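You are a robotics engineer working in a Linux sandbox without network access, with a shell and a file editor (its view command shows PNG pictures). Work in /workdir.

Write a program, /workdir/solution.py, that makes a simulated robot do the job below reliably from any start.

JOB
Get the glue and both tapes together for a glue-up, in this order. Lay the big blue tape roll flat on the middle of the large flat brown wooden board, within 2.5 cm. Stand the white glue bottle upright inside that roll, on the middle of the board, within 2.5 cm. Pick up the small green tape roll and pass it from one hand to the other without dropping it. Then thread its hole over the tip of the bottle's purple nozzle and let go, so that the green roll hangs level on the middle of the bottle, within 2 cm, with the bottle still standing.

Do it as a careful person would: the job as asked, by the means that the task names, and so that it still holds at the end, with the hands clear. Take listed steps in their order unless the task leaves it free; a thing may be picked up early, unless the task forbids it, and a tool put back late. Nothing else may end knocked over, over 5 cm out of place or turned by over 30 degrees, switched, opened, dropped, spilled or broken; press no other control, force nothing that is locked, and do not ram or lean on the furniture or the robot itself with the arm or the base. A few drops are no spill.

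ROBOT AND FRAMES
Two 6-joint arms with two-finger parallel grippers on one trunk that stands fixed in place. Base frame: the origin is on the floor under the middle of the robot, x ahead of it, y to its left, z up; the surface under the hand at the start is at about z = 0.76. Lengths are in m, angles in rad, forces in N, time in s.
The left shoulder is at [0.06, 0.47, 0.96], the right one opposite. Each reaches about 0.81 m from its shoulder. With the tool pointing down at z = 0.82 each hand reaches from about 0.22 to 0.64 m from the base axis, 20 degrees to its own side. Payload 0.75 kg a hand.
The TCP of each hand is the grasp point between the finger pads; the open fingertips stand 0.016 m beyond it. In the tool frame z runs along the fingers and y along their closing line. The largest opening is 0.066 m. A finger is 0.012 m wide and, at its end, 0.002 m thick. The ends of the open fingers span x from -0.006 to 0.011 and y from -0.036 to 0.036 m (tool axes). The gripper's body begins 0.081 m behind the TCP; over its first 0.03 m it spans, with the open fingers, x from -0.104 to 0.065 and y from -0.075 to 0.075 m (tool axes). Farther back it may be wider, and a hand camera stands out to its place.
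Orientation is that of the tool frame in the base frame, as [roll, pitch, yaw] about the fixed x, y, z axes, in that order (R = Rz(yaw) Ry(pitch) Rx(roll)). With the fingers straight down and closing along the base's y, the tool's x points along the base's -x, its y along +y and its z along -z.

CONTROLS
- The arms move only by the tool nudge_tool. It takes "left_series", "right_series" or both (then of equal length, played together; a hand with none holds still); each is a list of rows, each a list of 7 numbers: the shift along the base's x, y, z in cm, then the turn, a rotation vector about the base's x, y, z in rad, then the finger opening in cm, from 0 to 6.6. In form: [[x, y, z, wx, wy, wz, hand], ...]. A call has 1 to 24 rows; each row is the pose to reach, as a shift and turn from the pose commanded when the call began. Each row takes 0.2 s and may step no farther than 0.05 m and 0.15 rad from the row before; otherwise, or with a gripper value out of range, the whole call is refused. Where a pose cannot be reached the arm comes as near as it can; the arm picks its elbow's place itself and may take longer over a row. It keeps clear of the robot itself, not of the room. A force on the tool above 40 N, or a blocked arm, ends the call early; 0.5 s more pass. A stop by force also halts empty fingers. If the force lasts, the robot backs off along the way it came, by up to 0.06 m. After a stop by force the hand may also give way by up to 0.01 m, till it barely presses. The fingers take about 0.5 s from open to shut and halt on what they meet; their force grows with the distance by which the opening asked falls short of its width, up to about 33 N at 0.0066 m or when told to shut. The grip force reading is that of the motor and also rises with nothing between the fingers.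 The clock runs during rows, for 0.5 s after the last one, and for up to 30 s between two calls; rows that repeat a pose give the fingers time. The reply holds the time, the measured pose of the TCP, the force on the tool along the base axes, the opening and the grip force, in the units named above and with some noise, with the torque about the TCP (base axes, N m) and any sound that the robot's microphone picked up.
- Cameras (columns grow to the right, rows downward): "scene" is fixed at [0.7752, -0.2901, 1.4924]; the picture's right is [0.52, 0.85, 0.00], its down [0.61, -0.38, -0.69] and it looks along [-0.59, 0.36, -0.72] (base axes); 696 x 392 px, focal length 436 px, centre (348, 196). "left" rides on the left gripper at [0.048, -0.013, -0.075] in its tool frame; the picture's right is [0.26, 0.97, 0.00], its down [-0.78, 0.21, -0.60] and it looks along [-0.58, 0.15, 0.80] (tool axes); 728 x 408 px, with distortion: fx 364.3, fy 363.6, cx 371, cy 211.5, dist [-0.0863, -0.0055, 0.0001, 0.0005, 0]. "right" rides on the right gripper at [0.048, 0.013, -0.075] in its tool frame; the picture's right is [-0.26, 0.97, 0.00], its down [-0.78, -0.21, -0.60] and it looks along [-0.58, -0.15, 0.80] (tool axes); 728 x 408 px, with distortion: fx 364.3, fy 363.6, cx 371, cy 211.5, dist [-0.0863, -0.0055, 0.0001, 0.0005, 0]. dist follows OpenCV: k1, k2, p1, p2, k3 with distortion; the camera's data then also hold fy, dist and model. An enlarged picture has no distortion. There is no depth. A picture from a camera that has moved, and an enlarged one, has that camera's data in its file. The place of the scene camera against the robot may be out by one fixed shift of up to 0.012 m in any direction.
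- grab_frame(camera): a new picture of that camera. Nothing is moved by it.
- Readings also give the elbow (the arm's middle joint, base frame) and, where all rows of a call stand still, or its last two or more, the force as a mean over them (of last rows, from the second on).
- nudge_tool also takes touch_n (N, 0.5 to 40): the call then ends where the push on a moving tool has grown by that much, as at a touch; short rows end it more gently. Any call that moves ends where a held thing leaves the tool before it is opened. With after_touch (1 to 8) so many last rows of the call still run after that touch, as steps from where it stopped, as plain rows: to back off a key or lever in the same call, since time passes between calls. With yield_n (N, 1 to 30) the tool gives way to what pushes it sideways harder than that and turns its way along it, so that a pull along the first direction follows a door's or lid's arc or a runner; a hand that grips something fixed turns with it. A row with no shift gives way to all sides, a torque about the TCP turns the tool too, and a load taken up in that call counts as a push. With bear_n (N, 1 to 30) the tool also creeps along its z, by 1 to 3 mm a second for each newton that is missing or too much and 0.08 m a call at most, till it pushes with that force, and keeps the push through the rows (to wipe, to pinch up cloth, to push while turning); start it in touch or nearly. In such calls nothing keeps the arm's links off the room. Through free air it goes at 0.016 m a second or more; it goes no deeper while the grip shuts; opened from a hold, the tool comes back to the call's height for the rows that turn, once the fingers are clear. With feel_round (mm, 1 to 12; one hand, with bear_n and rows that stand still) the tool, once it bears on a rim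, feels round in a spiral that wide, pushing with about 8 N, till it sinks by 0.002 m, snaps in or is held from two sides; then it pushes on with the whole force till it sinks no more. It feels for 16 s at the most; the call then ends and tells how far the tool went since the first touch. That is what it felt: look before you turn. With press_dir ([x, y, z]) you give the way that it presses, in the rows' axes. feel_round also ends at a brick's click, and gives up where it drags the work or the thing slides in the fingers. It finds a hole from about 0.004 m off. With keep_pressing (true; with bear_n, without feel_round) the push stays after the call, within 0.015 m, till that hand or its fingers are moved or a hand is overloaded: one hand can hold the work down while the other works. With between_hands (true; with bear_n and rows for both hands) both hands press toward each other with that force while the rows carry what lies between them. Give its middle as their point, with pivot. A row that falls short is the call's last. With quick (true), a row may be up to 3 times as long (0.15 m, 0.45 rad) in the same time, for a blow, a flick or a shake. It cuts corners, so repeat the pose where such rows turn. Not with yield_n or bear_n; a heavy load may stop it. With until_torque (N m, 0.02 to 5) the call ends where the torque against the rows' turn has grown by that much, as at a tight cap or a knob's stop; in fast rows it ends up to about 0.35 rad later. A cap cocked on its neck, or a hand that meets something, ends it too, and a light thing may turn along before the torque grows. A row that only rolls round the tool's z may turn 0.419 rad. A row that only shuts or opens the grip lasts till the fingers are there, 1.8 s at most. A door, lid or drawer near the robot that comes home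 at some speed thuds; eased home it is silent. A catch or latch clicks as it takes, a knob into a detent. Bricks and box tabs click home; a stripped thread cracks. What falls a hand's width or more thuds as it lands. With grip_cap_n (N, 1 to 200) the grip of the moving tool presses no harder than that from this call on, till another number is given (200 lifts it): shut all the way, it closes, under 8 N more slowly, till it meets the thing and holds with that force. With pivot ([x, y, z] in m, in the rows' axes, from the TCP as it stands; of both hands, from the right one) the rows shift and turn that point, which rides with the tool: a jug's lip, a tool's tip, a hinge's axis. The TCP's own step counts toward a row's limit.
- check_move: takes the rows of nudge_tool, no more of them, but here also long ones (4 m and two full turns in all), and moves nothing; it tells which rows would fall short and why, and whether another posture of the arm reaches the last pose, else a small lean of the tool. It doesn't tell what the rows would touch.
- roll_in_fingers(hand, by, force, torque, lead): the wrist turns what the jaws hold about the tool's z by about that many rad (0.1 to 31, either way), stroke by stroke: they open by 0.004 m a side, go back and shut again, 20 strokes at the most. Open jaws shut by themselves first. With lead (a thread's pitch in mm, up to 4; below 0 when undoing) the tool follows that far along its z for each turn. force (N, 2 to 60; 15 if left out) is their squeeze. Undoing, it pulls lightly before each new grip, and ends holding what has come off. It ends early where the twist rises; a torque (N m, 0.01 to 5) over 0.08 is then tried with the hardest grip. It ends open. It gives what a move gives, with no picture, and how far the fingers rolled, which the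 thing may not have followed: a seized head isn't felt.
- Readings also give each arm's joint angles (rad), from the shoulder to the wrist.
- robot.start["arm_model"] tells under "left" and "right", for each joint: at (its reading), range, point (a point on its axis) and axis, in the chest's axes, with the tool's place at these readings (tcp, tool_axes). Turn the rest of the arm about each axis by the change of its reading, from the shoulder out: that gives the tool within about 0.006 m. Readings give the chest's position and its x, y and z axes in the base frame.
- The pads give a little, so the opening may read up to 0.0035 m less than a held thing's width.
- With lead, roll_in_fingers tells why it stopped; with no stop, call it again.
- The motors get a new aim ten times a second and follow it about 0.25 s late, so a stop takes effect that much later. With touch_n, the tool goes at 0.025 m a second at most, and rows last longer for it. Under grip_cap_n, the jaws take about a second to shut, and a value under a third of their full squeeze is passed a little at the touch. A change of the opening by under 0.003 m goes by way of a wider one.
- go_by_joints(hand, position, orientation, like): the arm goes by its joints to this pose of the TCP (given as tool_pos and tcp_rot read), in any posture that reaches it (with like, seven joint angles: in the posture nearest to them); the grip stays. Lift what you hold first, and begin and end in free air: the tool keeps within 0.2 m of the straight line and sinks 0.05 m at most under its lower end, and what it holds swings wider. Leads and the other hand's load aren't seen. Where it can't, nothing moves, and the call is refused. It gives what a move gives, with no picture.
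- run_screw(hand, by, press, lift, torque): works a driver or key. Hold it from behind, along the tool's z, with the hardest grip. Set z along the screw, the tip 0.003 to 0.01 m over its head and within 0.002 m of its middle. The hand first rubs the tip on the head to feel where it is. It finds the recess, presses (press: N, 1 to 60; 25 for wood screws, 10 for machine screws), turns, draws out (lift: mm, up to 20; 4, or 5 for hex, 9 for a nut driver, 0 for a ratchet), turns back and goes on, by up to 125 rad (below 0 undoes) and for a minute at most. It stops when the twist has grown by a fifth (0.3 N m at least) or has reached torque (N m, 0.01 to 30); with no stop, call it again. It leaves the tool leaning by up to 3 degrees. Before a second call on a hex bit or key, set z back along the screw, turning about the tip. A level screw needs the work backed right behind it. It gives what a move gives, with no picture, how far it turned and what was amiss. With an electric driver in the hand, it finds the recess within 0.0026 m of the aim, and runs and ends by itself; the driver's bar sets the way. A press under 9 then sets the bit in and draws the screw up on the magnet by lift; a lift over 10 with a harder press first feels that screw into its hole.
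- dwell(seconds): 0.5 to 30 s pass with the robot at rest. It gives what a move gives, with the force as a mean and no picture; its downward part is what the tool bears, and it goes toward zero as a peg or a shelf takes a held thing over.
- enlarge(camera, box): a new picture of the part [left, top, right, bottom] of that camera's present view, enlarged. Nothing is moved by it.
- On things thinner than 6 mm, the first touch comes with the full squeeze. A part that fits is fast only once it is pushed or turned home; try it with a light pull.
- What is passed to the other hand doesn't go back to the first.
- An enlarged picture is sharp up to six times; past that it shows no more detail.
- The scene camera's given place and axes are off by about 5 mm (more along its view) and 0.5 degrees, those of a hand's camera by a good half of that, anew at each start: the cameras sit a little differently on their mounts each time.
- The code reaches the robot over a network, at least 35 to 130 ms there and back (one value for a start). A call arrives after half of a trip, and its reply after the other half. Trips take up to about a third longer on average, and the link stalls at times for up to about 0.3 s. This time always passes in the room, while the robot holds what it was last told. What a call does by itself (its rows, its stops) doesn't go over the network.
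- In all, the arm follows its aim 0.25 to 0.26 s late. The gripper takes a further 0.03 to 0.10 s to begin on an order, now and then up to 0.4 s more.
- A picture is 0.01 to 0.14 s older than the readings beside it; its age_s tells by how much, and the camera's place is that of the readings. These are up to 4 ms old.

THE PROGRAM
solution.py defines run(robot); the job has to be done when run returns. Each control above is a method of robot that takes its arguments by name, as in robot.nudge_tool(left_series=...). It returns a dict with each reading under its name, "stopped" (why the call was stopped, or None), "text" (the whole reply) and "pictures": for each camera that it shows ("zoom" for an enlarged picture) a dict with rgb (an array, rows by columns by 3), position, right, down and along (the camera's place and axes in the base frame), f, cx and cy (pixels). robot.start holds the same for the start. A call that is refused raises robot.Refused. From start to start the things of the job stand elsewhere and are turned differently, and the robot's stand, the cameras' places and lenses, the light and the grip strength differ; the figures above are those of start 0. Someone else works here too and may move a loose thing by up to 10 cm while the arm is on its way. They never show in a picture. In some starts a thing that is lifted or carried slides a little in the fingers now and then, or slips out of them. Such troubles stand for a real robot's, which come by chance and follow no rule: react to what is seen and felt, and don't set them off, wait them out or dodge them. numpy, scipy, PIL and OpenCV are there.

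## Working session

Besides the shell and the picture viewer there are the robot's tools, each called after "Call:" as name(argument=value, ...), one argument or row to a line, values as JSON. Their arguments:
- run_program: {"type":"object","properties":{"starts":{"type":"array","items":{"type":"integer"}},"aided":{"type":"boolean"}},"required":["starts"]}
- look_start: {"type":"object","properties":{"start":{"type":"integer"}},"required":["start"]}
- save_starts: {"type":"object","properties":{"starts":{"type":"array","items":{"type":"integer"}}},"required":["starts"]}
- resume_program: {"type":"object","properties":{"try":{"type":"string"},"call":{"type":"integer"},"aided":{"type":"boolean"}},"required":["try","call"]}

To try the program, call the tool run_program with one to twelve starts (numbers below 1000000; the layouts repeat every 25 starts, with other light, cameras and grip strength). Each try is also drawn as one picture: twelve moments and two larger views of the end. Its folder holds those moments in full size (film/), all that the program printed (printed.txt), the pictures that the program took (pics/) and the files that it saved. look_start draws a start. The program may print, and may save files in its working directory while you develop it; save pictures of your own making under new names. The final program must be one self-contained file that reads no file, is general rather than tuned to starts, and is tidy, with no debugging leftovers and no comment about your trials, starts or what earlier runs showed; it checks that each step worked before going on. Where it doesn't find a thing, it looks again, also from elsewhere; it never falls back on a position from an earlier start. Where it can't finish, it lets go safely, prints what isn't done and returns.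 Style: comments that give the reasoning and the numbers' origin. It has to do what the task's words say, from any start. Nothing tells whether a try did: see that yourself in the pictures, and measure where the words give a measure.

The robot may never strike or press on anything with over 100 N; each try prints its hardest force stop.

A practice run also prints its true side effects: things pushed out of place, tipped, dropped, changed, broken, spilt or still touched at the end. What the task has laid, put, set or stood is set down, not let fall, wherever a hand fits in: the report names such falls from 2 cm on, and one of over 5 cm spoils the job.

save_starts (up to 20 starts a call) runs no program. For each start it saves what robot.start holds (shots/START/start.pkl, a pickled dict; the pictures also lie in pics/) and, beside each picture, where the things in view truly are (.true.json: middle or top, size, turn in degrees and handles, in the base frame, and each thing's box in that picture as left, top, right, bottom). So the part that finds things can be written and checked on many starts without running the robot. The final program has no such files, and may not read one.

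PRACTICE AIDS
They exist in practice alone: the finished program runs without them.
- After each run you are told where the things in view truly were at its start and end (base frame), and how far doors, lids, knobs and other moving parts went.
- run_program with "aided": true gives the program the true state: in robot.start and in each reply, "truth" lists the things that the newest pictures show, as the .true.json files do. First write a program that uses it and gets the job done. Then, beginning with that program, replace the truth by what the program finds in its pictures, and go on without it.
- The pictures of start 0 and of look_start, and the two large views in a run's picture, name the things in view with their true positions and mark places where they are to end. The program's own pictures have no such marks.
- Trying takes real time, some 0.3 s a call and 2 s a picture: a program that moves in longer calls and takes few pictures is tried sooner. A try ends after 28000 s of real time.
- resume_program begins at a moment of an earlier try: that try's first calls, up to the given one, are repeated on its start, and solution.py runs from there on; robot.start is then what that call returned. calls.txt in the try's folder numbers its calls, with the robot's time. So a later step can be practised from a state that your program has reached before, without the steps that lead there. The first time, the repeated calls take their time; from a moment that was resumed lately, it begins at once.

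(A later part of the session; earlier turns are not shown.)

```bash
cd /workdir; mkdir -p dev; cat > dev/summ.py <<'E'
import json,pickle,numpy as np
for i in range(40):
    s=pickle.load(open(f'shots/{i}/start.pkl','rb'))
    th={}
    for c in ['scene','left','right']:
        for t in json.load(open(f'shots/{i}/pics/000_{c}.true.json'))['things']:
            th.setdefault(t['name'],t)
    print(i,'L',s['left_tool_pos'],'R',s['right_tool_pos'],'cam',s['pictures']['scene']['position'],s['pictures']['scene']['f'], s['chest position'], s['pictures']['left']['f'])
    for n,t in th.items():
        print('    ',n,t['centre'],t.get('size'),t.get('yaw'),t.get('tilt'),t.get('foot_top_z'))
E
python3 dev/summ.py
```

```text
0 L [0.2953, 0.1965, 1.1383] R [0.2783, -0.0815, 1.0499] cam [ 0.7752 -0.2901  1.4924] 436.5 [-0.0, -0.0001, 0.9599] 364.3
     masking tape [0.265, 0.043, 0.772] [0.112, 0.112, 0.025] -7.0 0 [0.76, 0.785]
     walnut offcut [0.461, -0.036, 0.77] [0.16, 0.09, 0.02] -94.0 0 [0.76, 0.78]
     glue bottle [0.433, 0.114, 0.847] [0.066, 0.042, 0.175] 59.0 0 [0.76, 0.935]
     insulating tape [0.239, -0.222, 0.769] [0.062, 0.062, 0.019] -41.0 0 [0.76, 0.779]
     polishing cloth [0.516, -0.27, 0.768] None None None None
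     bench brush [0.518, 0.269, 0.783] [0.252, 0.034, 0.046] -90.0 0 [0.76, 0.806]
1 L [0.2725, 0.0999, 1.0944] R [0.3307, -0.1273, 1.0497] cam [0.2953 0.573  1.3795] 538.5 [-0.0, -0.0001, 0.96] 364.3
     masking tape [0.291, -0.036, 0.772] [0.112, 0.112, 0.025] -114.0 0 [0.76, 0.785]
     walnut offcut [0.542, -0.026, 0.77] [0.16, 0.09, 0.02] 83.0 0 [0.76, 0.78]
     glue bottle [0.437, 0.079, 0.847] [0.066, 0.042, 0.175] -8.0 0 [0.76, 0.935]
     insulating tape [0.324, -0.263, 0.769] [0.062, 0.062, 0.019] 5.0 0 [0.76, 0.779]
     polishing cloth [0.516, -0.27, 0.768] None None None None
     guitar end jack plug [0.65, -0.23, 0.767] [0.014, 0.014, 0.079] 179.0 90 [0.76, 0.774]
     bench brush [0.518, 0.269, 0.783] [0.252, 0.034, 0.046] -90.0 0 [0.76, 0.806]
2 L [0.286, 0.3056, 1.1498] R [0.396, -0.4708, 1.0368] cam [-0.3503  0.9098  1.9395] 538.5 [0.0, 0.0001, 0.9599] 364.3
     masking tape [0.479, 0.542, 0.772] [0.112, 0.112, 0.025] 46.0 0 [0.76, 0.785]
     walnut offcut [0.696, 0.639, 0.77] [0.16, 0.09, 0.02] -112.0 0 [0.76, 0.78]
     glue bottle [0.45, 0.668, 0.847] [0.066, 0.042, 0.175] 121.0 0 [0.76, 0.935]
     insulating tape [0.73, 0.313, 0.769] [0.062, 0.062, 0.019] -1.0 0 [0.76, 0.779]
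3 L [0.3186, 0.1546, 1.0507] R [0.2851, -0.0529, 1.0494] cam [ 0.9534 -0.3293  1.4594] 420.6 [-0.0, 0.0001, 0.9602] 364.3
     masking tape [0.328, 0.019, 0.772] [0.112, 0.112, 0.025] 46.0 0 [0.76, 0.785]
     walnut offcut [0.56, -0.022, 0.77] [0.16, 0.09, 0.02] 75.0 0 [0.76, 0.78]
     glue bottle [0.4, 0.162, 0.847] [0.066, 0.042, 0.175] 102.0 0 [0.76, 0.935]
     insulating tape [0.338, -0.363, 0.769] [0.062, 0.062, 0.019] -149.0 0 [0.76, 0.779]
     bench brush [0.568, 0.219, 0.783] [0.252, 0.034, 0.046] -90.0 0 [0.76, 0.806]
     pencil [0.645, 0.205, 0.764] [0.172, 0.008, 0.008] -81.0 0 [0.76, 0.768]
4 L [0.33, 0.1306, 1.0507] R [0.3174, -0.1572, 1.0512] cam [ 0.7837 -0.4458  1.4415] 451.4 [0.0001, 0.0, 0.9601] 364.3
     masking tape [0.254, -0.081, 0.772] [0.112, 0.112, 0.025] -180.0 0 [0.76, 0.785]
     walnut offcut [0.484, -0.036, 0.77] [0.16, 0.09, 0.02] 175.0 0 [0.76, 0.78]
     glue bottle [0.447, 0.123, 0.847] [0.066, 0.042, 0.175] -88.0 0 [0.76, 0.935]
     insulating tape [0.339, -0.217, 0.769] [0.062, 0.062, 0.019] -34.0 0 [0.76, 0.779]
     polishing cloth [0.516, -0.27, 0.768] None None None None
     bench brush [0.518, 0.269, 0.783] [0.252, 0.034, 0.046] -90.0 0 [0.76, 0.806]
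     pencil [0.595, 0.255, 0.764] [0.172, 0.008, 0.008] -81.0 0 [0.76, 0.768]
     guitar end jack plug [0.65, -0.229, 0.767] [0.014, 0.014, 0.079] 179.0 90 [0.76, 0.774]
5 L [0.3909, 0.2397, 1.0506] R [0.2775, -0.0843, 1.0507] cam [ 0.9121 -0.2812  1.3859] 405.5 [-0.0001, -0.0001, 0.9601] 364.3
     masking tape [0.33, -0.03, 0.772] [0.112, 0.112, 0.025] -90.0 0 [0.76, 0.785]
     walnut offcut [0.504, 0.024, 0.77] [0.16, 0.09, 0.02] 120.0 0 [0.76, 0.78]
     glue bottle [0.266, 0.092, 0.847] [0.066, 0.042, 0.175] -126.0 0 [0.76, 0.935]
     insulating tape [0.343, -0.148, 0.769] [0.062, 0.062, 0.019] 88.0 0 [0.76, 0.779]
     bench brush [0.518, 0.269, 0.783] [0.252, 0.034, 0.046] -90.0 0 [0.76, 0.806]
     pencil [0.595, 0.255, 0.764] [0.172, 0.008, 0.008] -81.0 0 [0.76, 0.768]
     maple test block [0.61, 0.4, 0.795] [0.06, 0.06, 0.07] -78.0 0 [0.76, 0.83]
     polishing cloth [0.516, -0.27, 0.768] None None None None
     black test probe [0.675, 0.145, 0.765] [0.018, 0.011, 0.12] -90.0 90 [0.76, 0.771]
6 L [0.2623, 0.1246, 1.0864] R [0.3309, -0.1258, 1.0508] cam [0.9704 0.0582 1.3868] 511.9 [0.0, 0.0001, 0.96] 364.3
     masking tape [0.306, -0.019, 0.772] [0.112, 0.112, 0.025] -18.0 0 [0.76, 0.785]
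     walnut offcut [0.483, -0.079, 0.77] [0.16, 0.09, 0.02] -167.0 0 [0.76, 0.78]
     glue bottle [0.448, 0.087, 0.847] [0.066, 0.042, 0.175] 77.0 0 [0.76, 0.935]
     insulating tape [0.32, -0.17, 0.769] [0.062, 0.062, 0.019] -13.0 0 [0.76, 0.779]
     bench brush [0.518, 0.169, 0.783] [0.252, 0.034, 0.046] -90.0 0 [0.76, 0.806]
     polishing cloth [0.516, -0.37, 0.768] None None None None
7 L [0.3962, 0.4704, 1.0366] R [0.3223, -0.4231, 1.1659] cam [-0.713  -1.0524  1.623 ] 437.3 [0.0001, 0.0, 0.9599] 364.3
     masking tape [0.019, -0.722, 0.772] [0.112, 0.112, 0.025] -104.0 0 [0.76, 0.785]
     walnut offcut [0.003, -0.972, 0.77] [0.16, 0.09, 0.02] -29.0 0 [0.76, 0.78]
     glue bottle [0.253, -0.839, 0.847] [0.066, 0.042, 0.175] -99.0 0 [0.76, 0.935]
     insulating tape [-0.222, -0.694, 0.769] [0.062, 0.062, 0.019] -21.0 0 [0.76, 0.779]
8 L [0.3516, 0.2927, 1.0516] R [0.286, -0.0467, 1.05] cam [ 0.8085 -0.1651  1.5574] 395.1 [-0.0003, 0.0, 0.9599] 364.3
     masking tape [0.296, 0.015, 0.772] [0.112, 0.112, 0.025] -155.0 0 [0.76, 0.785]
     walnut offcut [0.516, 0.091, 0.77] [0.16, 0.09, 0.02] 8.0 0 [0.76, 0.78]
     glue bottle [0.297, 0.196, 0.847] [0.066, 0.042, 0.175] -24.0 0 [0.76, 0.935]
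     insulating tape [0.259, -0.181, 0.769] [0.062, 0.062, 0.019] 124.0 0 [0.76, 0.779]
     bench brush [0.518, 0.319, 0.783] [0.252, 0.034, 0.046] -90.0 0 [0.76, 0.806]
     pencil [0.595, 0.305, 0.764] [0.172, 0.008, 0.008] -81.0 0 [0.76, 0.768]
     maple test block [0.61, 0.45, 0.795] [0.06, 0.06, 0.07] -78.0 0 [0.76, 0.83]
     polishing cloth [0.516, -0.22, 0.768] None None None None
9 L [0.3209, 0.1503, 1.0505] R [0.282, -0.0664, 1.0502] cam [ 0.7517 -0.3871  1.4938] 421.5 [0.0002, 0.0, 0.9599] 364.3
     masking tape [0.256, 0.082, 0.772] [0.112, 0.112, 0.025] -159.0 0 [0.76, 0.785]
     walnut offcut [0.465, -0.047, 0.77] [0.16, 0.09, 0.02] 81.0 0 [0.76, 0.78]
     glue bottle [0.368, 0.121, 0.847] [0.066, 0.042, 0.175] -95.0 0 [0.76, 0.935]
     insulating tape [0.332, -0.282, 0.769] [0.062, 0.062, 0.019] 145.0 0 [0.76, 0.779]
     bench brush [0.518, 0.269, 0.783] [0.252, 0.034, 0.046] -90.0 0 [0.76, 0.806]
     pencil [0.595, 0.255, 0.764] [0.172, 0.008, 0.008] -81.0 0 [0.76, 0.768]
     polishing cloth [0.516, -0.27, 0.768] None None None None
10 L [0.3135, 0.1656, 1.0814] R [0.3384, -0.1041, 1.0494] cam [ 0.7304 -0.2448  1.6135] 402.2 [0.0, -0.0001, 0.9599] 364.3
     masking tape [0.303, 0.0, 0.772] [0.112, 0.112, 0.025] 94.0 0 [0.76, 0.785]
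     walnut offcut [0.5, -0.031, 0.77] [0.16, 0.09, 0.02] -43.0 0 [0.76, 0.78]
     glue bottle [0.405, 0.151, 0.847] [0.066, 0.042, 0.175] -48.0 0 [0.76, 0.935]
     insulating tape [0.309, -0.235, 0.769] [0.062, 0.062, 0.019] -96.0 0 [0.76, 0.779]
     polishing cloth [0.516, -0.27, 0.768] None None None None
     bench brush [0.518, 0.269, 0.783] [0.252, 0.034, 0.046] -90.0 0 [0.76, 0.806]
     pencil [0.595, 0.255, 0.764] [0.172, 0.008, 0.008] -81.0 0 [0.76, 0.768]
     guitar end jack plug [0.65, -0.229, 0.767] [0.014, 0.014, 0.079] 179.0 90 [0.76, 0.774]
11 L [0.305, 0.1807, 1.0821] R [0.2791, -0.0793, 1.098] cam [ 0.8648 -0.2184  1.4929] 434.3 [0.0002, -0.0, 0.9602] 364.3
     masking tape [0.3, 0.006, 0.772] [0.112, 0.112, 0.025] 71.0 0 [0.76, 0.785]
     walnut offcut [0.501, 0.009, 0.77] [0.16, 0.09, 0.02] -12.0 0 [0.76, 0.78]
     glue bottle [0.456, 0.119, 0.847] [0.066, 0.042, 0.175] -30.0 0 [0.76, 0.935]
     insulating tape [0.355, -0.179, 0.769] [0.062, 0.062, 0.019] -110.0 0 [0.76, 0.779]
     bench brush [0.518, 0.319, 0.783] [0.252, 0.034, 0.046] -90.0 0 [0.76, 0.806]
     polishing cloth [0.516, -0.22, 0.768] None None None None
     pencil [0.595, 0.305, 0.764] [0.172, 0.008, 0.008] -81.0 0 [0.76, 0.768]
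12 L [0.3351, 0.1147, 1.0501] R [0.3104, -0.1696, 1.0731] cam [-0.1942 -0.489   1.4025] 453.9 [0.0001, 0.0002, 0.9599] 364.3
     masking tape [0.308, -0.059, 0.772] [0.112, 0.112, 0.025] 89.0 0 [0.76, 0.785]
     walnut offcut [0.471, -0.097, 0.77] [0.16, 0.09, 0.02] -73.0 0 [0.76, 0.78]
     glue bottle [0.41, 0.118, 0.847] [0.066, 0.042, 0.175] -98.0 0 [0.76, 0.935]
     insulating tape [0.315, -0.272, 0.769] [0.062, 0.062, 0.019] 59.0 0 [0.76, 0.779]
     bench brush [0.518, 0.169, 0.783] [0.252, 0.034, 0.046] -90.0 0 [0.76, 0.806]
     pencil [0.595, 0.155, 0.764] [0.172, 0.008, 0.008] -81.0 0 [0.76, 0.768]
     maple test block [0.61, 0.3, 0.795] [0.06, 0.06, 0.07] -78.0 0 [0.76, 0.83]
     polishing cloth [0.516, -0.37, 0.768] None None None None
13 L [0.2801, 0.0761, 1.0496] R [0.3211, -0.1499, 1.0513] cam [0.7292 0.2377 1.5233] 538.5 [-0.0, 0.0001, 0.9601] 364.3
     masking tape [0.297, -0.152, 0.772] [0.112, 0.112, 0.025] -15.0 0 [0.76, 0.785]
     walnut offcut [0.473, -0.099, 0.77] [0.16, 0.09, 0.02] -112.0 0 [0.76, 0.78]
     glue bottle [0.382, 0.078, 0.847] [0.066, 0.042, 0.175] -154.0 0 [0.76, 0.935]
     insulating tape [0.373, -0.344, 0.769] [0.062, 0.062, 0.019] -33.0 0 [0.76, 0.779]
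     bench brush [0.518, 0.169, 0.783] [0.252, 0.034, 0.046] -90.0 0 [0.76, 0.806]
     polishing cloth [0.516, -0.37, 0.768] None None None None
     pencil [0.595, 0.155, 0.764] [0.172, 0.008, 0.008] -81.0 0 [0.76, 0.768]
14 L [0.3053, 0.18, 1.1183] R [0.2722, -0.1017, 1.102] cam [ 0.8548 -0.1128  1.5347] 388.4 [0.0001, 0.0, 0.96] 364.3
     masking tape [0.262, -0.052, 0.772] [0.112, 0.112, 0.025] 60.0 0 [0.76, 0.785]
     walnut offcut [0.491, 0.035, 0.77] [0.16, 0.09, 0.02] 152.0 0 [0.76, 0.78]
     glue bottle [0.291, 0.104, 0.847] [0.066, 0.042, 0.175] 7.0 0 [0.76, 0.935]
     insulating tape [0.312, -0.283, 0.769] [0.062, 0.062, 0.019] -56.0 0 [0.76, 0.779]
     bench brush [0.518, 0.269, 0.783] [0.252, 0.034, 0.046] -90.0 0 [0.76, 0.806]
     polishing cloth [0.516, -0.27, 0.768] None None None None
15 L [0.3525, 0.2245, 1.0504] R [0.2834, -0.0616, 1.0763] cam [-0.0538  0.3625  1.5234] 538.5 [0.0, 0.0001, 0.9599] 364.3
     masking tape [0.327, -0.054, 0.772] [0.112, 0.112, 0.025] 153.0 0 [0.76, 0.785]
     walnut offcut [0.509, 0.043, 0.77] [0.16, 0.09, 0.02] -98.0 0 [0.76, 0.78]
     glue bottle [0.332, 0.095, 0.847] [0.066, 0.042, 0.175] 34.0 0 [0.76, 0.935]
     insulating tape [0.276, -0.193, 0.769] [0.062, 0.062, 0.019] -16.0 0 [0.76, 0.779]
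     bench brush [0.518, 0.269, 0.783] [0.252, 0.034, 0.046] -90.0 0 [0.76, 0.806]
     pencil [0.595, 0.255, 0.764] [0.172, 0.008, 0.008] -81.0 0 [0.76, 0.768]
     maple test block [0.61, 0.4, 0.795] [0.06, 0.06, 0.07] -78.0 0 [0.76, 0.83]
     polishing cloth [0.516, -0.27, 0.768] None None None None
     black test probe [0.675, 0.145, 0.765] [0.018, 0.011, 0.12] -90.0 90 [0.76, 0.771]
16 L [0.2787, 0.0824, 1.0717] R [0.2705, -0.1047, 1.0965] cam [ 0.6419 -0.523   1.5808] 389.4 [-0.0, 0.0001, 0.9599] 364.3
     masking tape [0.289, -0.093, 0.772] [0.112, 0.112, 0.025] 78.0 0 [0.76, 0.785]
     walnut offcut [0.506, -0.099, 0.77] [0.16, 0.09, 0.02] 12.0 0 [0.76, 0.78]
     glue bottle [0.427, 0.108, 0.847] [0.066, 0.042, 0.175] -10.0 0 [0.76, 0.935]
     insulating tape [0.329, -0.374, 0.769] [0.062, 0.062, 0.019] 169.0 0 [0.76, 0.779]
     bench brush [0.518, 0.169, 0.783] [0.252, 0.034, 0.046] -90.0 0 [0.76, 0.806]
     pencil [0.595, 0.155, 0.764] [0.172, 0.008, 0.008] -81.0 0 [0.76, 0.768]
17 L [0.2891, 0.0255, 1.0497] R [0.2941, -0.1979, 1.1239] cam [ 0.7483 -0.6738  1.542 ] 442.9 [0.0001, 0.0001, 0.96] 364.3
     masking tape [0.291, -0.166, 0.772] [0.112, 0.112, 0.025] 3.0 0 [0.76, 0.785]
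     walnut offcut [0.474, -0.166, 0.77] [0.16, 0.09, 0.02] -88.0 0 [0.76, 0.78]
     glue bottle [0.322, -0.013, 0.847] [0.066, 0.042, 0.175] -24.0 0 [0.76, 0.935]
     insulating tape [0.3, -0.512, 0.769] [0.062, 0.062, 0.019] 129.0 0 [0.76, 0.779]
     bench brush [0.518, 0.069, 0.783] [0.252, 0.034, 0.046] -90.0 0 [0.76, 0.806]
     pencil [0.595, 0.055, 0.764] [0.172, 0.008, 0.008] -81.0 0 [0.76, 0.768]
     maple test block [0.61, 0.2, 0.795] [0.06, 0.06, 0.07] -78.0 0 [0.76, 0.83]
18 L [0.3929, 0.244, 1.0499] R [0.2814, -0.0715, 1.0744] cam [ 0.7878 -0.0351  1.6051] 478.5 [0.0001, 0.0001, 0.9599] 364.3
     masking tape [0.272, -0.028, 0.772] [0.112, 0.112, 0.025] -131.0 0 [0.76, 0.785]
     walnut offcut [0.467, -0.045, 0.77] [0.16, 0.09, 0.02] -106.0 0 [0.76, 0.78]
     glue bottle [0.424, 0.163, 0.847] [0.066, 0.042, 0.175] -42.0 0 [0.76, 0.935]
     insulating tape [0.352, -0.306, 0.769] [0.062, 0.062, 0.019] -90.0 0 [0.76, 0.779]
     bench brush [0.518, 0.269, 0.783] [0.252, 0.034, 0.046] -90.0 0 [0.76, 0.806]
     pencil [0.595, 0.255, 0.764] [0.172, 0.008, 0.008] -81.0 0 [0.76, 0.768]
     maple test block [0.61, 0.4, 0.795] [0.06, 0.06, 0.07] -78.0 0 [0.76, 0.83]
     black test probe [0.675, 0.145, 0.765] [0.018, 0.011, 0.12] -90.0 90 [0.76, 0.771]
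     polishing cloth [0.516, -0.27, 0.768] None None None None
19 L [0.2724, 0.2271, 1.1427] R [0.2796, -0.0762, 1.0504] cam [ 0.7685 -0.2902  1.5455] 413.8 [-0.0001, -0.0, 0.9599] 364.3
     masking tape [0.31, 0.013, 0.772] [0.112, 0.112, 0.025] -27.0 0 [0.76, 0.785]
     walnut offcut [0.517, 0.068, 0.77] [0.16, 0.09, 0.02] -109.0 0 [0.76, 0.78]
     glue bottle [0.308, 0.148, 0.847] [0.066, 0.042, 0.175] -9.0 0 [0.76, 0.935]
     insulating tape [0.335, -0.215, 0.769] [0.062, 0.062, 0.019] 121.0 0 [0.76, 0.779]
     polishing cloth [0.516, -0.22, 0.768] None None None None
20 L [0.2683, 0.1104, 1.1087] R [0.3323, -0.1217, 1.0504] cam [ 0.6848 -0.6553  1.4792] 380.2 [-0.0001, -0.0, 0.9601] 364.3
     masking tape [0.276, -0.017, 0.772] [0.112, 0.112, 0.025] -175.0 0 [0.76, 0.785]
     walnut offcut [0.501, -0.152, 0.77] [0.16, 0.09, 0.02] -96.0 0 [0.76, 0.78]
     glue bottle [0.455, 0.138, 0.847] [0.066, 0.042, 0.175] 73.0 0 [0.76, 0.935]
     insulating tape [0.362, -0.4, 0.769] [0.062, 0.062, 0.019] 118.0 0 [0.76, 0.779]
     bench brush [0.518, 0.169, 0.783] [0.252, 0.034, 0.046] -90.0 0 [0.76, 0.806]
     polishing cloth [0.516, -0.37, 0.768] None None None None
21 L [0.2753, 0.0927, 1.0782] R [0.2716, -0.1015, 1.0905] cam [ 0.7619 -0.4105  1.5431] 412.4 [0.0, -0.0001, 0.9599] 364.3
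     masking tape [0.331, -0.114, 0.772] [0.112, 0.112, 0.025] 120.0 0 [0.76, 0.785]
     walnut offcut [0.52, -0.042, 0.77] [0.16, 0.09, 0.02] -99.0 0 [0.76, 0.78]
     glue bottle [0.398, 0.11, 0.847] [0.066, 0.042, 0.175] -25.0 0 [0.76, 0.935]
     insulating tape [0.381, -0.314, 0.769] [0.062, 0.062, 0.019] -95.0 0 [0.76, 0.779]
     polishing cloth [0.516, -0.27, 0.768] None None None None
     bench brush [0.518, 0.269, 0.783] [0.252, 0.034, 0.046] -90.0 0 [0.76, 0.806]
22 L [0.328, 0.1338, 1.0497] R [0.3254, -0.1403, 1.0502] cam [ 0.6901 -0.4579  1.6523] 386.1 [0.0, 0.0001, 0.9601] 364.3
     masking tape [0.323, -0.102, 0.772] [0.112, 0.112, 0.025] -172.0 0 [0.76, 0.785]
     walnut offcut [0.515, -0.17, 0.77] [0.16, 0.09, 0.02] 175.0 0 [0.76, 0.78]
     glue bottle [0.349, 0.154, 0.847] [0.066, 0.042, 0.175] 178.0 0 [0.76, 0.935]
     insulating tape [0.369, -0.347, 0.769] [0.062, 0.062, 0.019] -5.0 0 [0.76, 0.779]
     bench brush [0.518, 0.169, 0.783] [0.252, 0.034, 0.046] -90.0 0 [0.76, 0.806]
     pencil [0.595, 0.155, 0.764] [0.172, 0.008, 0.008] -81.0 0 [0.76, 0.768]
     polishing cloth [0.516, -0.37, 0.768] None None None None
     maple test block [0.61, 0.3, 0.795] [0.06, 0.06, 0.07] -78.0 0 [0.76, 0.83]
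23 L [0.3381, 0.105, 1.0499] R [0.3292, -0.1307, 1.0507] cam [ 0.8567 -0.3526  1.5197] 373.0 [0.0001, -0.0, 0.9601] 364.3
     masking tape [0.314, -0.027, 0.772] [0.112, 0.112, 0.025] 132.0 0 [0.76, 0.785]
     walnut offcut [0.505, -0.141, 0.77] [0.16, 0.09, 0.02] -36.0 0 [0.76, 0.78]
     glue bottle [0.333, 0.115, 0.847] [0.066, 0.042, 0.175] -112.0 0 [0.76, 0.935]
     insulating tape [0.311, -0.239, 0.769] [0.062, 0.062, 0.019] 174.0 0 [0.76, 0.779]
     bench brush [0.518, 0.169, 0.783] [0.252, 0.034, 0.046] -90.0 0 [0.76, 0.806]
     pencil [0.595, 0.155, 0.764] [0.172, 0.008, 0.008] -81.0 0 [0.76, 0.768]
     polishing cloth [0.516, -0.37, 0.768] None None None None
     maple test block [0.61, 0.3, 0.795] [0.06, 0.06, 0.07] -78.0 0 [0.76, 0.83]
24 L [0.3699, 0.4266, 1.1295] R [0.2899, 0.0015, 1.0495] cam [0.9058 0.4215 1.4701] 538.5 [0.0, 0.0001, 0.9599] 364.3
     masking tape [0.278, 0.07, 0.772] [0.112, 0.112, 0.025] -79.0 0 [0.76, 0.785]
     walnut offcut [0.497, 0.063, 0.77] [0.16, 0.09, 0.02] -41.0 0 [0.76, 0.78]
     glue bottle [0.384, 0.352, 0.847] [0.066, 0.042, 0.175] 88.0 0 [0.76, 0.935]
     insulating tape [0.342, -0.212, 0.769] [0.062, 0.062, 0.019] 13.0 0 [0.76, 0.779]
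     bench brush [0.518, 0.369, 0.783] [0.252, 0.034, 0.046] -90.0 0 [0.76, 0.806]
     polishing cloth [0.516, -0.17, 0.768] None None None None
     maple test block [0.61, 0.5, 0.795] [0.06, 0.06, 0.07] -78.0 0 [0.76, 0.83]
     pencil [0.595, 0.355, 0.764] [0.172, 0.008, 0.008] -81.0 0 [0.76, 0.768]
25 L [0.3225, 0.1472, 1.0505] R [0.2686, -0.1086, 1.0715] cam [0.7195 0.3487 1.4379] 538.5 [-0.0, -0.0002, 0.9599] 364.3
     masking tape [0.265, 0.043, 0.772] [0.112, 0.112, 0.025] -7.0 0 [0.76, 0.785]
     walnut offcut [0.461, -0.036, 0.77] [0.16, 0.09, 0.02] -94.0 0 [0.76, 0.78]
     glue bottle [0.433, 0.114, 0.847] [0.066, 0.042, 0.175] 59.0 0 [0.76, 0.935]
     insulating tape [0.239, -0.222, 0.769] [0.062, 0.062, 0.019] -41.0 0 [0.76, 0.779]
     bench brush [0.518, 0.269, 0.783] [0.252, 0.034, 0.046] -90.0 0 [0.76, 0.806]
     pencil [0.595, 0.255, 0.764] [0.172, 0.008, 0.008] -81.0 0 [0.76, 0.768]
     polishing cloth [0.516, -0.27, 0.768] None None None None
26 L [0.3171, 0.1582, 1.0502] R [0.2773, -0.0846, 1.1041] cam [ 0.6167 -0.473   1.5811] 495.4 [0.0002, 0.0001, 0.9599] 364.3
     masking tape [0.291, -0.036, 0.772] [0.112, 0.112, 0.025] -114.0 0 [0.76, 0.785]
     walnut offcut [0.542, -0.026, 0.77] [0.16, 0.09, 0.02] 83.0 0 [0.76, 0.78]
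     glue bottle [0.437, 0.079, 0.847] [0.066, 0.042, 0.175] -8.0 0 [0.76, 0.935]
     insulating tape [0.324, -0.263, 0.769] [0.062, 0.062, 0.019] 5.0 0 [0.76, 0.779]
     bench brush [0.518, 0.269, 0.783] [0.252, 0.034, 0.046] -90.0 0 [0.76, 0.806]
     pencil [0.595, 0.255, 0.764] [0.172, 0.008, 0.008] -81.0 0 [0.76, 0.768]
27 L [0.3196, 0.3308, 1.1586] R [0.3961, -0.4707, 1.0369] cam [1.1078 0.6679 1.7849] 395.1 [0.0001, 0.0002, 0.9599] 364.3
     masking tape [0.479, 0.542, 0.772] [0.112, 0.112, 0.025] 46.0 0 [0.76, 0.785]
     walnut offcut [0.696, 0.639, 0.77] [0.16, 0.09, 0.02] -112.0 0 [0.76, 0.78]
     glue bottle [0.45, 0.668, 0.847] [0.066, 0.042, 0.175] 121.0 0 [0.76, 0.935]
     insulating tape [0.73, 0.313, 0.769] [0.062, 0.062, 0.019] -1.0 0 [0.76, 0.779]
28 L [0.2999, 0.189, 1.1007] R [0.2779, -0.0824, 1.0909] cam [ 0.9095 -0.504   1.3934] 449.3 [0.0, 0.0, 0.9599] 364.3
     masking tape [0.328, 0.019, 0.772] [0.112, 0.112, 0.025] 46.0 0 [0.76, 0.785]
     walnut offcut [0.56, -0.022, 0.77] [0.16, 0.09, 0.02] 75.0 0 [0.76, 0.78]
     glue bottle [0.4, 0.162, 0.847] [0.066, 0.042, 0.175] 102.0 0 [0.76, 0.935]
     insulating tape [0.338, -0.363, 0.769] [0.062, 0.062, 0.019] -149.0 0 [0.76, 0.779]
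     bench brush [0.568, 0.219, 0.783] [0.252, 0.034, 0.046] -90.0 0 [0.76, 0.806]
29 L [0.2603, 0.1289, 1.0762] R [0.3338, -0.1176, 1.0505] cam [-0.23   -0.5019  1.3629] 499.2 [-0.0, -0.0002, 0.9601] 364.3
     masking tape [0.254, -0.081, 0.772] [0.112, 0.112, 0.025] -180.0 0 [0.76, 0.785]
     walnut offcut [0.484, -0.036, 0.77] [0.16, 0.09, 0.02] 175.0 0 [0.76, 0.78]
     glue bottle [0.447, 0.123, 0.847] [0.066, 0.042, 0.175] -88.0 0 [0.76, 0.935]
     insulating tape [0.339, -0.217, 0.769] [0.062, 0.062, 0.019] -34.0 0 [0.76, 0.779]
     polishing cloth [0.516, -0.27, 0.768] None None None None
     bench brush [0.518, 0.269, 0.783] [0.252, 0.034, 0.046] -90.0 0 [0.76, 0.806]
     guitar end jack plug [0.65, -0.229, 0.767] [0.014, 0.014, 0.079] 179.0 90 [0.76, 0.774]
30 L [0.3101, 0.1729, 1.0751] R [0.2783, -0.0826, 1.0503] cam [0.7625 0.0608 1.6164] 389.6 [0.0001, -0.0002, 0.9599] 364.3
     masking tape [0.33, -0.03, 0.772] [0.112, 0.112, 0.025] -90.0 0 [0.76, 0.785]
     walnut offcut [0.504, 0.024, 0.77] [0.16, 0.09, 0.02] 120.0 0 [0.76, 0.78]
     glue bottle [0.266, 0.092, 0.847] [0.066, 0.042, 0.175] -126.0 0 [0.76, 0.935]
     insulating tape [0.343, -0.148, 0.769] [0.062, 0.062, 0.019] 88.0 0 [0.76, 0.779]
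     bench brush [0.518, 0.269, 0.783] [0.252, 0.034, 0.046] -90.0 0 [0.76, 0.806]
     polishing cloth [0.516, -0.27, 0.768] None None None None
     pencil [0.595, 0.255, 0.764] [0.172, 0.008, 0.008] -81.0 0 [0.76, 0.768]
31 L [0.2717, 0.1025, 1.0951] R [0.3255, -0.1391, 1.051] cam [ 0.7695 -0.3321  1.54  ] 489.1 [0.0, -0.0, 0.96] 364.3
     masking tape [0.306, -0.019, 0.772] [0.112, 0.112, 0.025] -18.0 0 [0.76, 0.785]
     walnut offcut [0.483, -0.079, 0.77] [0.16, 0.09, 0.02] -167.0 0 [0.76, 0.78]
     glue bottle [0.448, 0.087, 0.847] [0.066, 0.042, 0.175] 77.0 0 [0.76, 0.935]
     insulating tape [0.32, -0.17, 0.769] [0.062, 0.062, 0.019] -13.0 0 [0.76, 0.779]
     bench brush [0.518, 0.169, 0.783] [0.252, 0.034, 0.046] -90.0 0 [0.76, 0.806]
     polishing cloth [0.516, -0.37, 0.768] None None None None
32 L [0.3964, 0.4705, 1.0814] R [0.3334, -0.4767, 1.0864] cam [-0.2623 -1.1409  1.8644] 298.0 [0.0, 0.0, 0.96] 364.3
     masking tape [0.019, -0.722, 0.772] [0.112, 0.112, 0.025] -104.0 0 [0.76, 0.785]
     walnut offcut [0.003, -0.972, 0.77] [0.16, 0.09, 0.02] -29.0 0 [0.76, 0.78]
     glue bottle [0.253, -0.839, 0.847] [0.066, 0.042, 0.175] -99.0 0 [0.76, 0.935]
     insulating tape [-0.222, -0.694, 0.769] [0.062, 0.062, 0.019] -21.0 0 [0.76, 0.779]
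33 L [0.2744, 0.2252, 1.1375] R [0.2892, -0.0207, 1.0495] cam [0.3922 0.6861 1.3582] 538.5 [0.0, 0.0002, 0.9601] 364.3
     masking tape [0.296, 0.015, 0.772] [0.112, 0.112, 0.025] -155.0 0 [0.76, 0.785]
     walnut offcut [0.516, 0.091, 0.77] [0.16, 0.09, 0.02] 8.0 0 [0.76, 0.78]
     glue bottle [0.297, 0.196, 0.847] [0.066, 0.042, 0.175] -24.0 0 [0.76, 0.935]
     insulating tape [0.259, -0.181, 0.769] [0.062, 0.062, 0.019] 124.0 0 [0.76, 0.779]
     polishing cloth [0.516, -0.22, 0.768] None None None None
34 L [0.3437, 0.2399, 1.0922] R [0.2817, -0.0691, 1.0957] cam [0.7521 0.1488 1.5833] 533.1 [0.0, -0.0, 0.9601] 364.3
     masking tape [0.256, 0.082, 0.772] [0.112, 0.112, 0.025] -159.0 0 [0.76, 0.785]
     walnut offcut [0.465, -0.047, 0.77] [0.16, 0.09, 0.02] 81.0 0 [0.76, 0.78]
     glue bottle [0.368, 0.121, 0.847] [0.066, 0.042, 0.175] -95.0 0 [0.76, 0.935]
     insulating tape [0.332, -0.282, 0.769] [0.062, 0.062, 0.019] 145.0 0 [0.76, 0.779]
     bench brush [0.518, 0.269, 0.783] [0.252, 0.034, 0.046] -90.0 0 [0.76, 0.806]
     pencil [0.595, 0.255, 0.764] [0.172, 0.008, 0.008] -81.0 0 [0.76, 0.768]
     maple test block [0.61, 0.4, 0.795] [0.06, 0.06, 0.07] -78.0 0 [0.76, 0.83]
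     polishing cloth [0.516, -0.27, 0.768] None None None None
35 L [0.265, 0.1181, 1.08] R [0.2716, -0.1013, 1.0825] cam [ 0.8267 -0.4368  1.4236] 429.0 [-0.0001, 0.0001, 0.9599] 364.3
     masking tape [0.303, 0.0, 0.772] [0.112, 0.112, 0.025] 94.0 0 [0.76, 0.785]
     walnut offcut [0.5, -0.031, 0.77] [0.16, 0.09, 0.02] -43.0 0 [0.76, 0.78]
     glue bottle [0.405, 0.151, 0.847] [0.066, 0.042, 0.175] -48.0 0 [0.76, 0.935]
     insulating tape [0.309, -0.235, 0.769] [0.062, 0.062, 0.019] -96.0 0 [0.76, 0.779]
     bench brush [0.518, 0.269, 0.783] [0.252, 0.034, 0.046] -90.0 0 [0.76, 0.806]
     polishing cloth [0.516, -0.27, 0.768] None None None None
36 L [0.3043, 0.1815, 1.0786] R [0.2802, -0.0748, 1.0781] cam [ 0.8813 -0.3296  1.4132] 446.3 [-0.0, 0.0, 0.96] 364.3
     masking tape [0.3, 0.006, 0.772] [0.112, 0.112, 0.025] 71.0 0 [0.76, 0.785]
     walnut offcut [0.501, 0.009, 0.77] [0.16, 0.09, 0.02] -12.0 0 [0.76, 0.78]
     glue bottle [0.456, 0.119, 0.847] [0.066, 0.042, 0.175] -30.0 0 [0.76, 0.935]
     insulating tape [0.355, -0.179, 0.769] [0.062, 0.062, 0.019] -110.0 0 [0.76, 0.779]
     bench brush [0.518, 0.319, 0.783] [0.252, 0.034, 0.046] -90.0 0 [0.76, 0.806]
     polishing cloth [0.516, -0.22, 0.768] None None None None
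     pencil [0.595, 0.305, 0.764] [0.172, 0.008, 0.008] -81.0 0 [0.76, 0.768]
37 L [0.3385, 0.1053, 1.0498] R [0.3255, -0.1375, 1.0506] cam [ 0.652  -0.6073  1.4107] 424.9 [0.0002, 0.0001, 0.9599] 364.3
     masking tape [0.308, -0.059, 0.772] [0.112, 0.112, 0.025] 89.0 0 [0.76, 0.785]
     walnut offcut [0.471, -0.097, 0.77] [0.16, 0.09, 0.02] -73.0 0 [0.76, 0.78]
     glue bottle [0.41, 0.118, 0.847] [0.066, 0.042, 0.175] -98.0 0 [0.76, 0.935]
     insulating tape [0.315, -0.272, 0.769] [0.062, 0.062, 0.019] 59.0 0 [0.76, 0.779]
     bench brush [0.518, 0.169, 0.783] [0.252, 0.034, 0.046] -90.0 0 [0.76, 0.806]
     pencil [0.595, 0.155, 0.764] [0.172, 0.008, 0.008] -81.0 0 [0.76, 0.768]
     polishing cloth [0.516, -0.37, 0.768] None None None None
     maple test block [0.61, 0.3, 0.795] [0.06, 0.06, 0.07] -78.0 0 [0.76, 0.83]
38 L [0.2797, 0.0768, 1.0495] R [0.3636, -0.2073, 1.0511] cam [ 0.7615 -0.8979  1.6745] 538.5 [-0.0001, -0.0001, 0.9601] 364.3
     masking tape [0.297, -0.152, 0.772] [0.112, 0.112, 0.025] -16.0 0 [0.76, 0.785]
     walnut offcut [0.473, -0.099, 0.77] [0.16, 0.09, 0.02] -113.0 0 [0.76, 0.78]
     glue bottle [0.382, 0.078, 0.847] [0.066, 0.042, 0.175] -154.0 0 [0.76, 0.935]
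     insulating tape [0.373, -0.344, 0.769] [0.062, 0.062, 0.019] -33.0 0 [0.76, 0.779]
     polishing cloth [0.516, -0.37, 0.768] None None None None
     bench brush [0.518, 0.169, 0.783] [0.252, 0.034, 0.046] -90.0 0 [0.76, 0.806]
     guitar end jack plug [0.65, -0.33, 0.767] [0.014, 0.014, 0.079] 179.0 90 [0.76, 0.774]
     pencil [0.595, 0.155, 0.764] [0.172, 0.008, 0.008] -81.0 0 [0.76, 0.768]
     red test probe [0.675, -0.105, 0.765] [0.018, 0.011, 0.12] -90.0 90 [0.76, 0.771]
39 L [0.2901, 0.2039, 1.1226] R [0.2831, -0.0637, 1.0498] cam [0.9524 0.0539 1.3996] 408.3 [0.0, 0.0001, 0.9599] 364.3
     masking tape [0.262, -0.052, 0.772] [0.112, 0.112, 0.025] 60.0 0 [0.76, 0.785]
     walnut offcut [0.491, 0.035, 0.77] [0.16, 0.09, 0.02] 152.0 0 [0.76, 0.78]
     glue bottle [0.291, 0.104, 0.847] [0.066, 0.042, 0.175] 7.0 0 [0.76, 0.935]
     insulating tape [0.312, -0.283, 0.769] [0.062, 0.062, 0.019] -56.0 0 [0.76, 0.779]
     polishing cloth [0.516, -0.27, 0.768] None None None None
     bench brush [0.518, 0.269, 0.783] [0.252, 0.034, 0.046] -90.0 0 [0.76, 0.806]
```

```bash
cd /workdir; cat > dev/mont.py <<'E'
import pickle,numpy as np,cv2
for k in range(0,40,9):
    ims=[]
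    for i in range(k,k+9):
        if i<40:
            s=pickle.load(open(f'shots/{i}/start.pkl','rb'))
            im=s['pictures']['scene']['rgb'][:,:,::-1].copy()
            cv2.putText(im,str(i),(5,25),0,0.9,(0,255,255),2)
        else: im=np.zeros_like(ims[0])
        ims.append(im)
    cv2.imwrite(f'dev/m{k}.png',np.vstack([np.hstack(ims[j:j+3]) for j in (0,3,6)]))
E
python3 dev/mont.py
```

```text
(no output)
```

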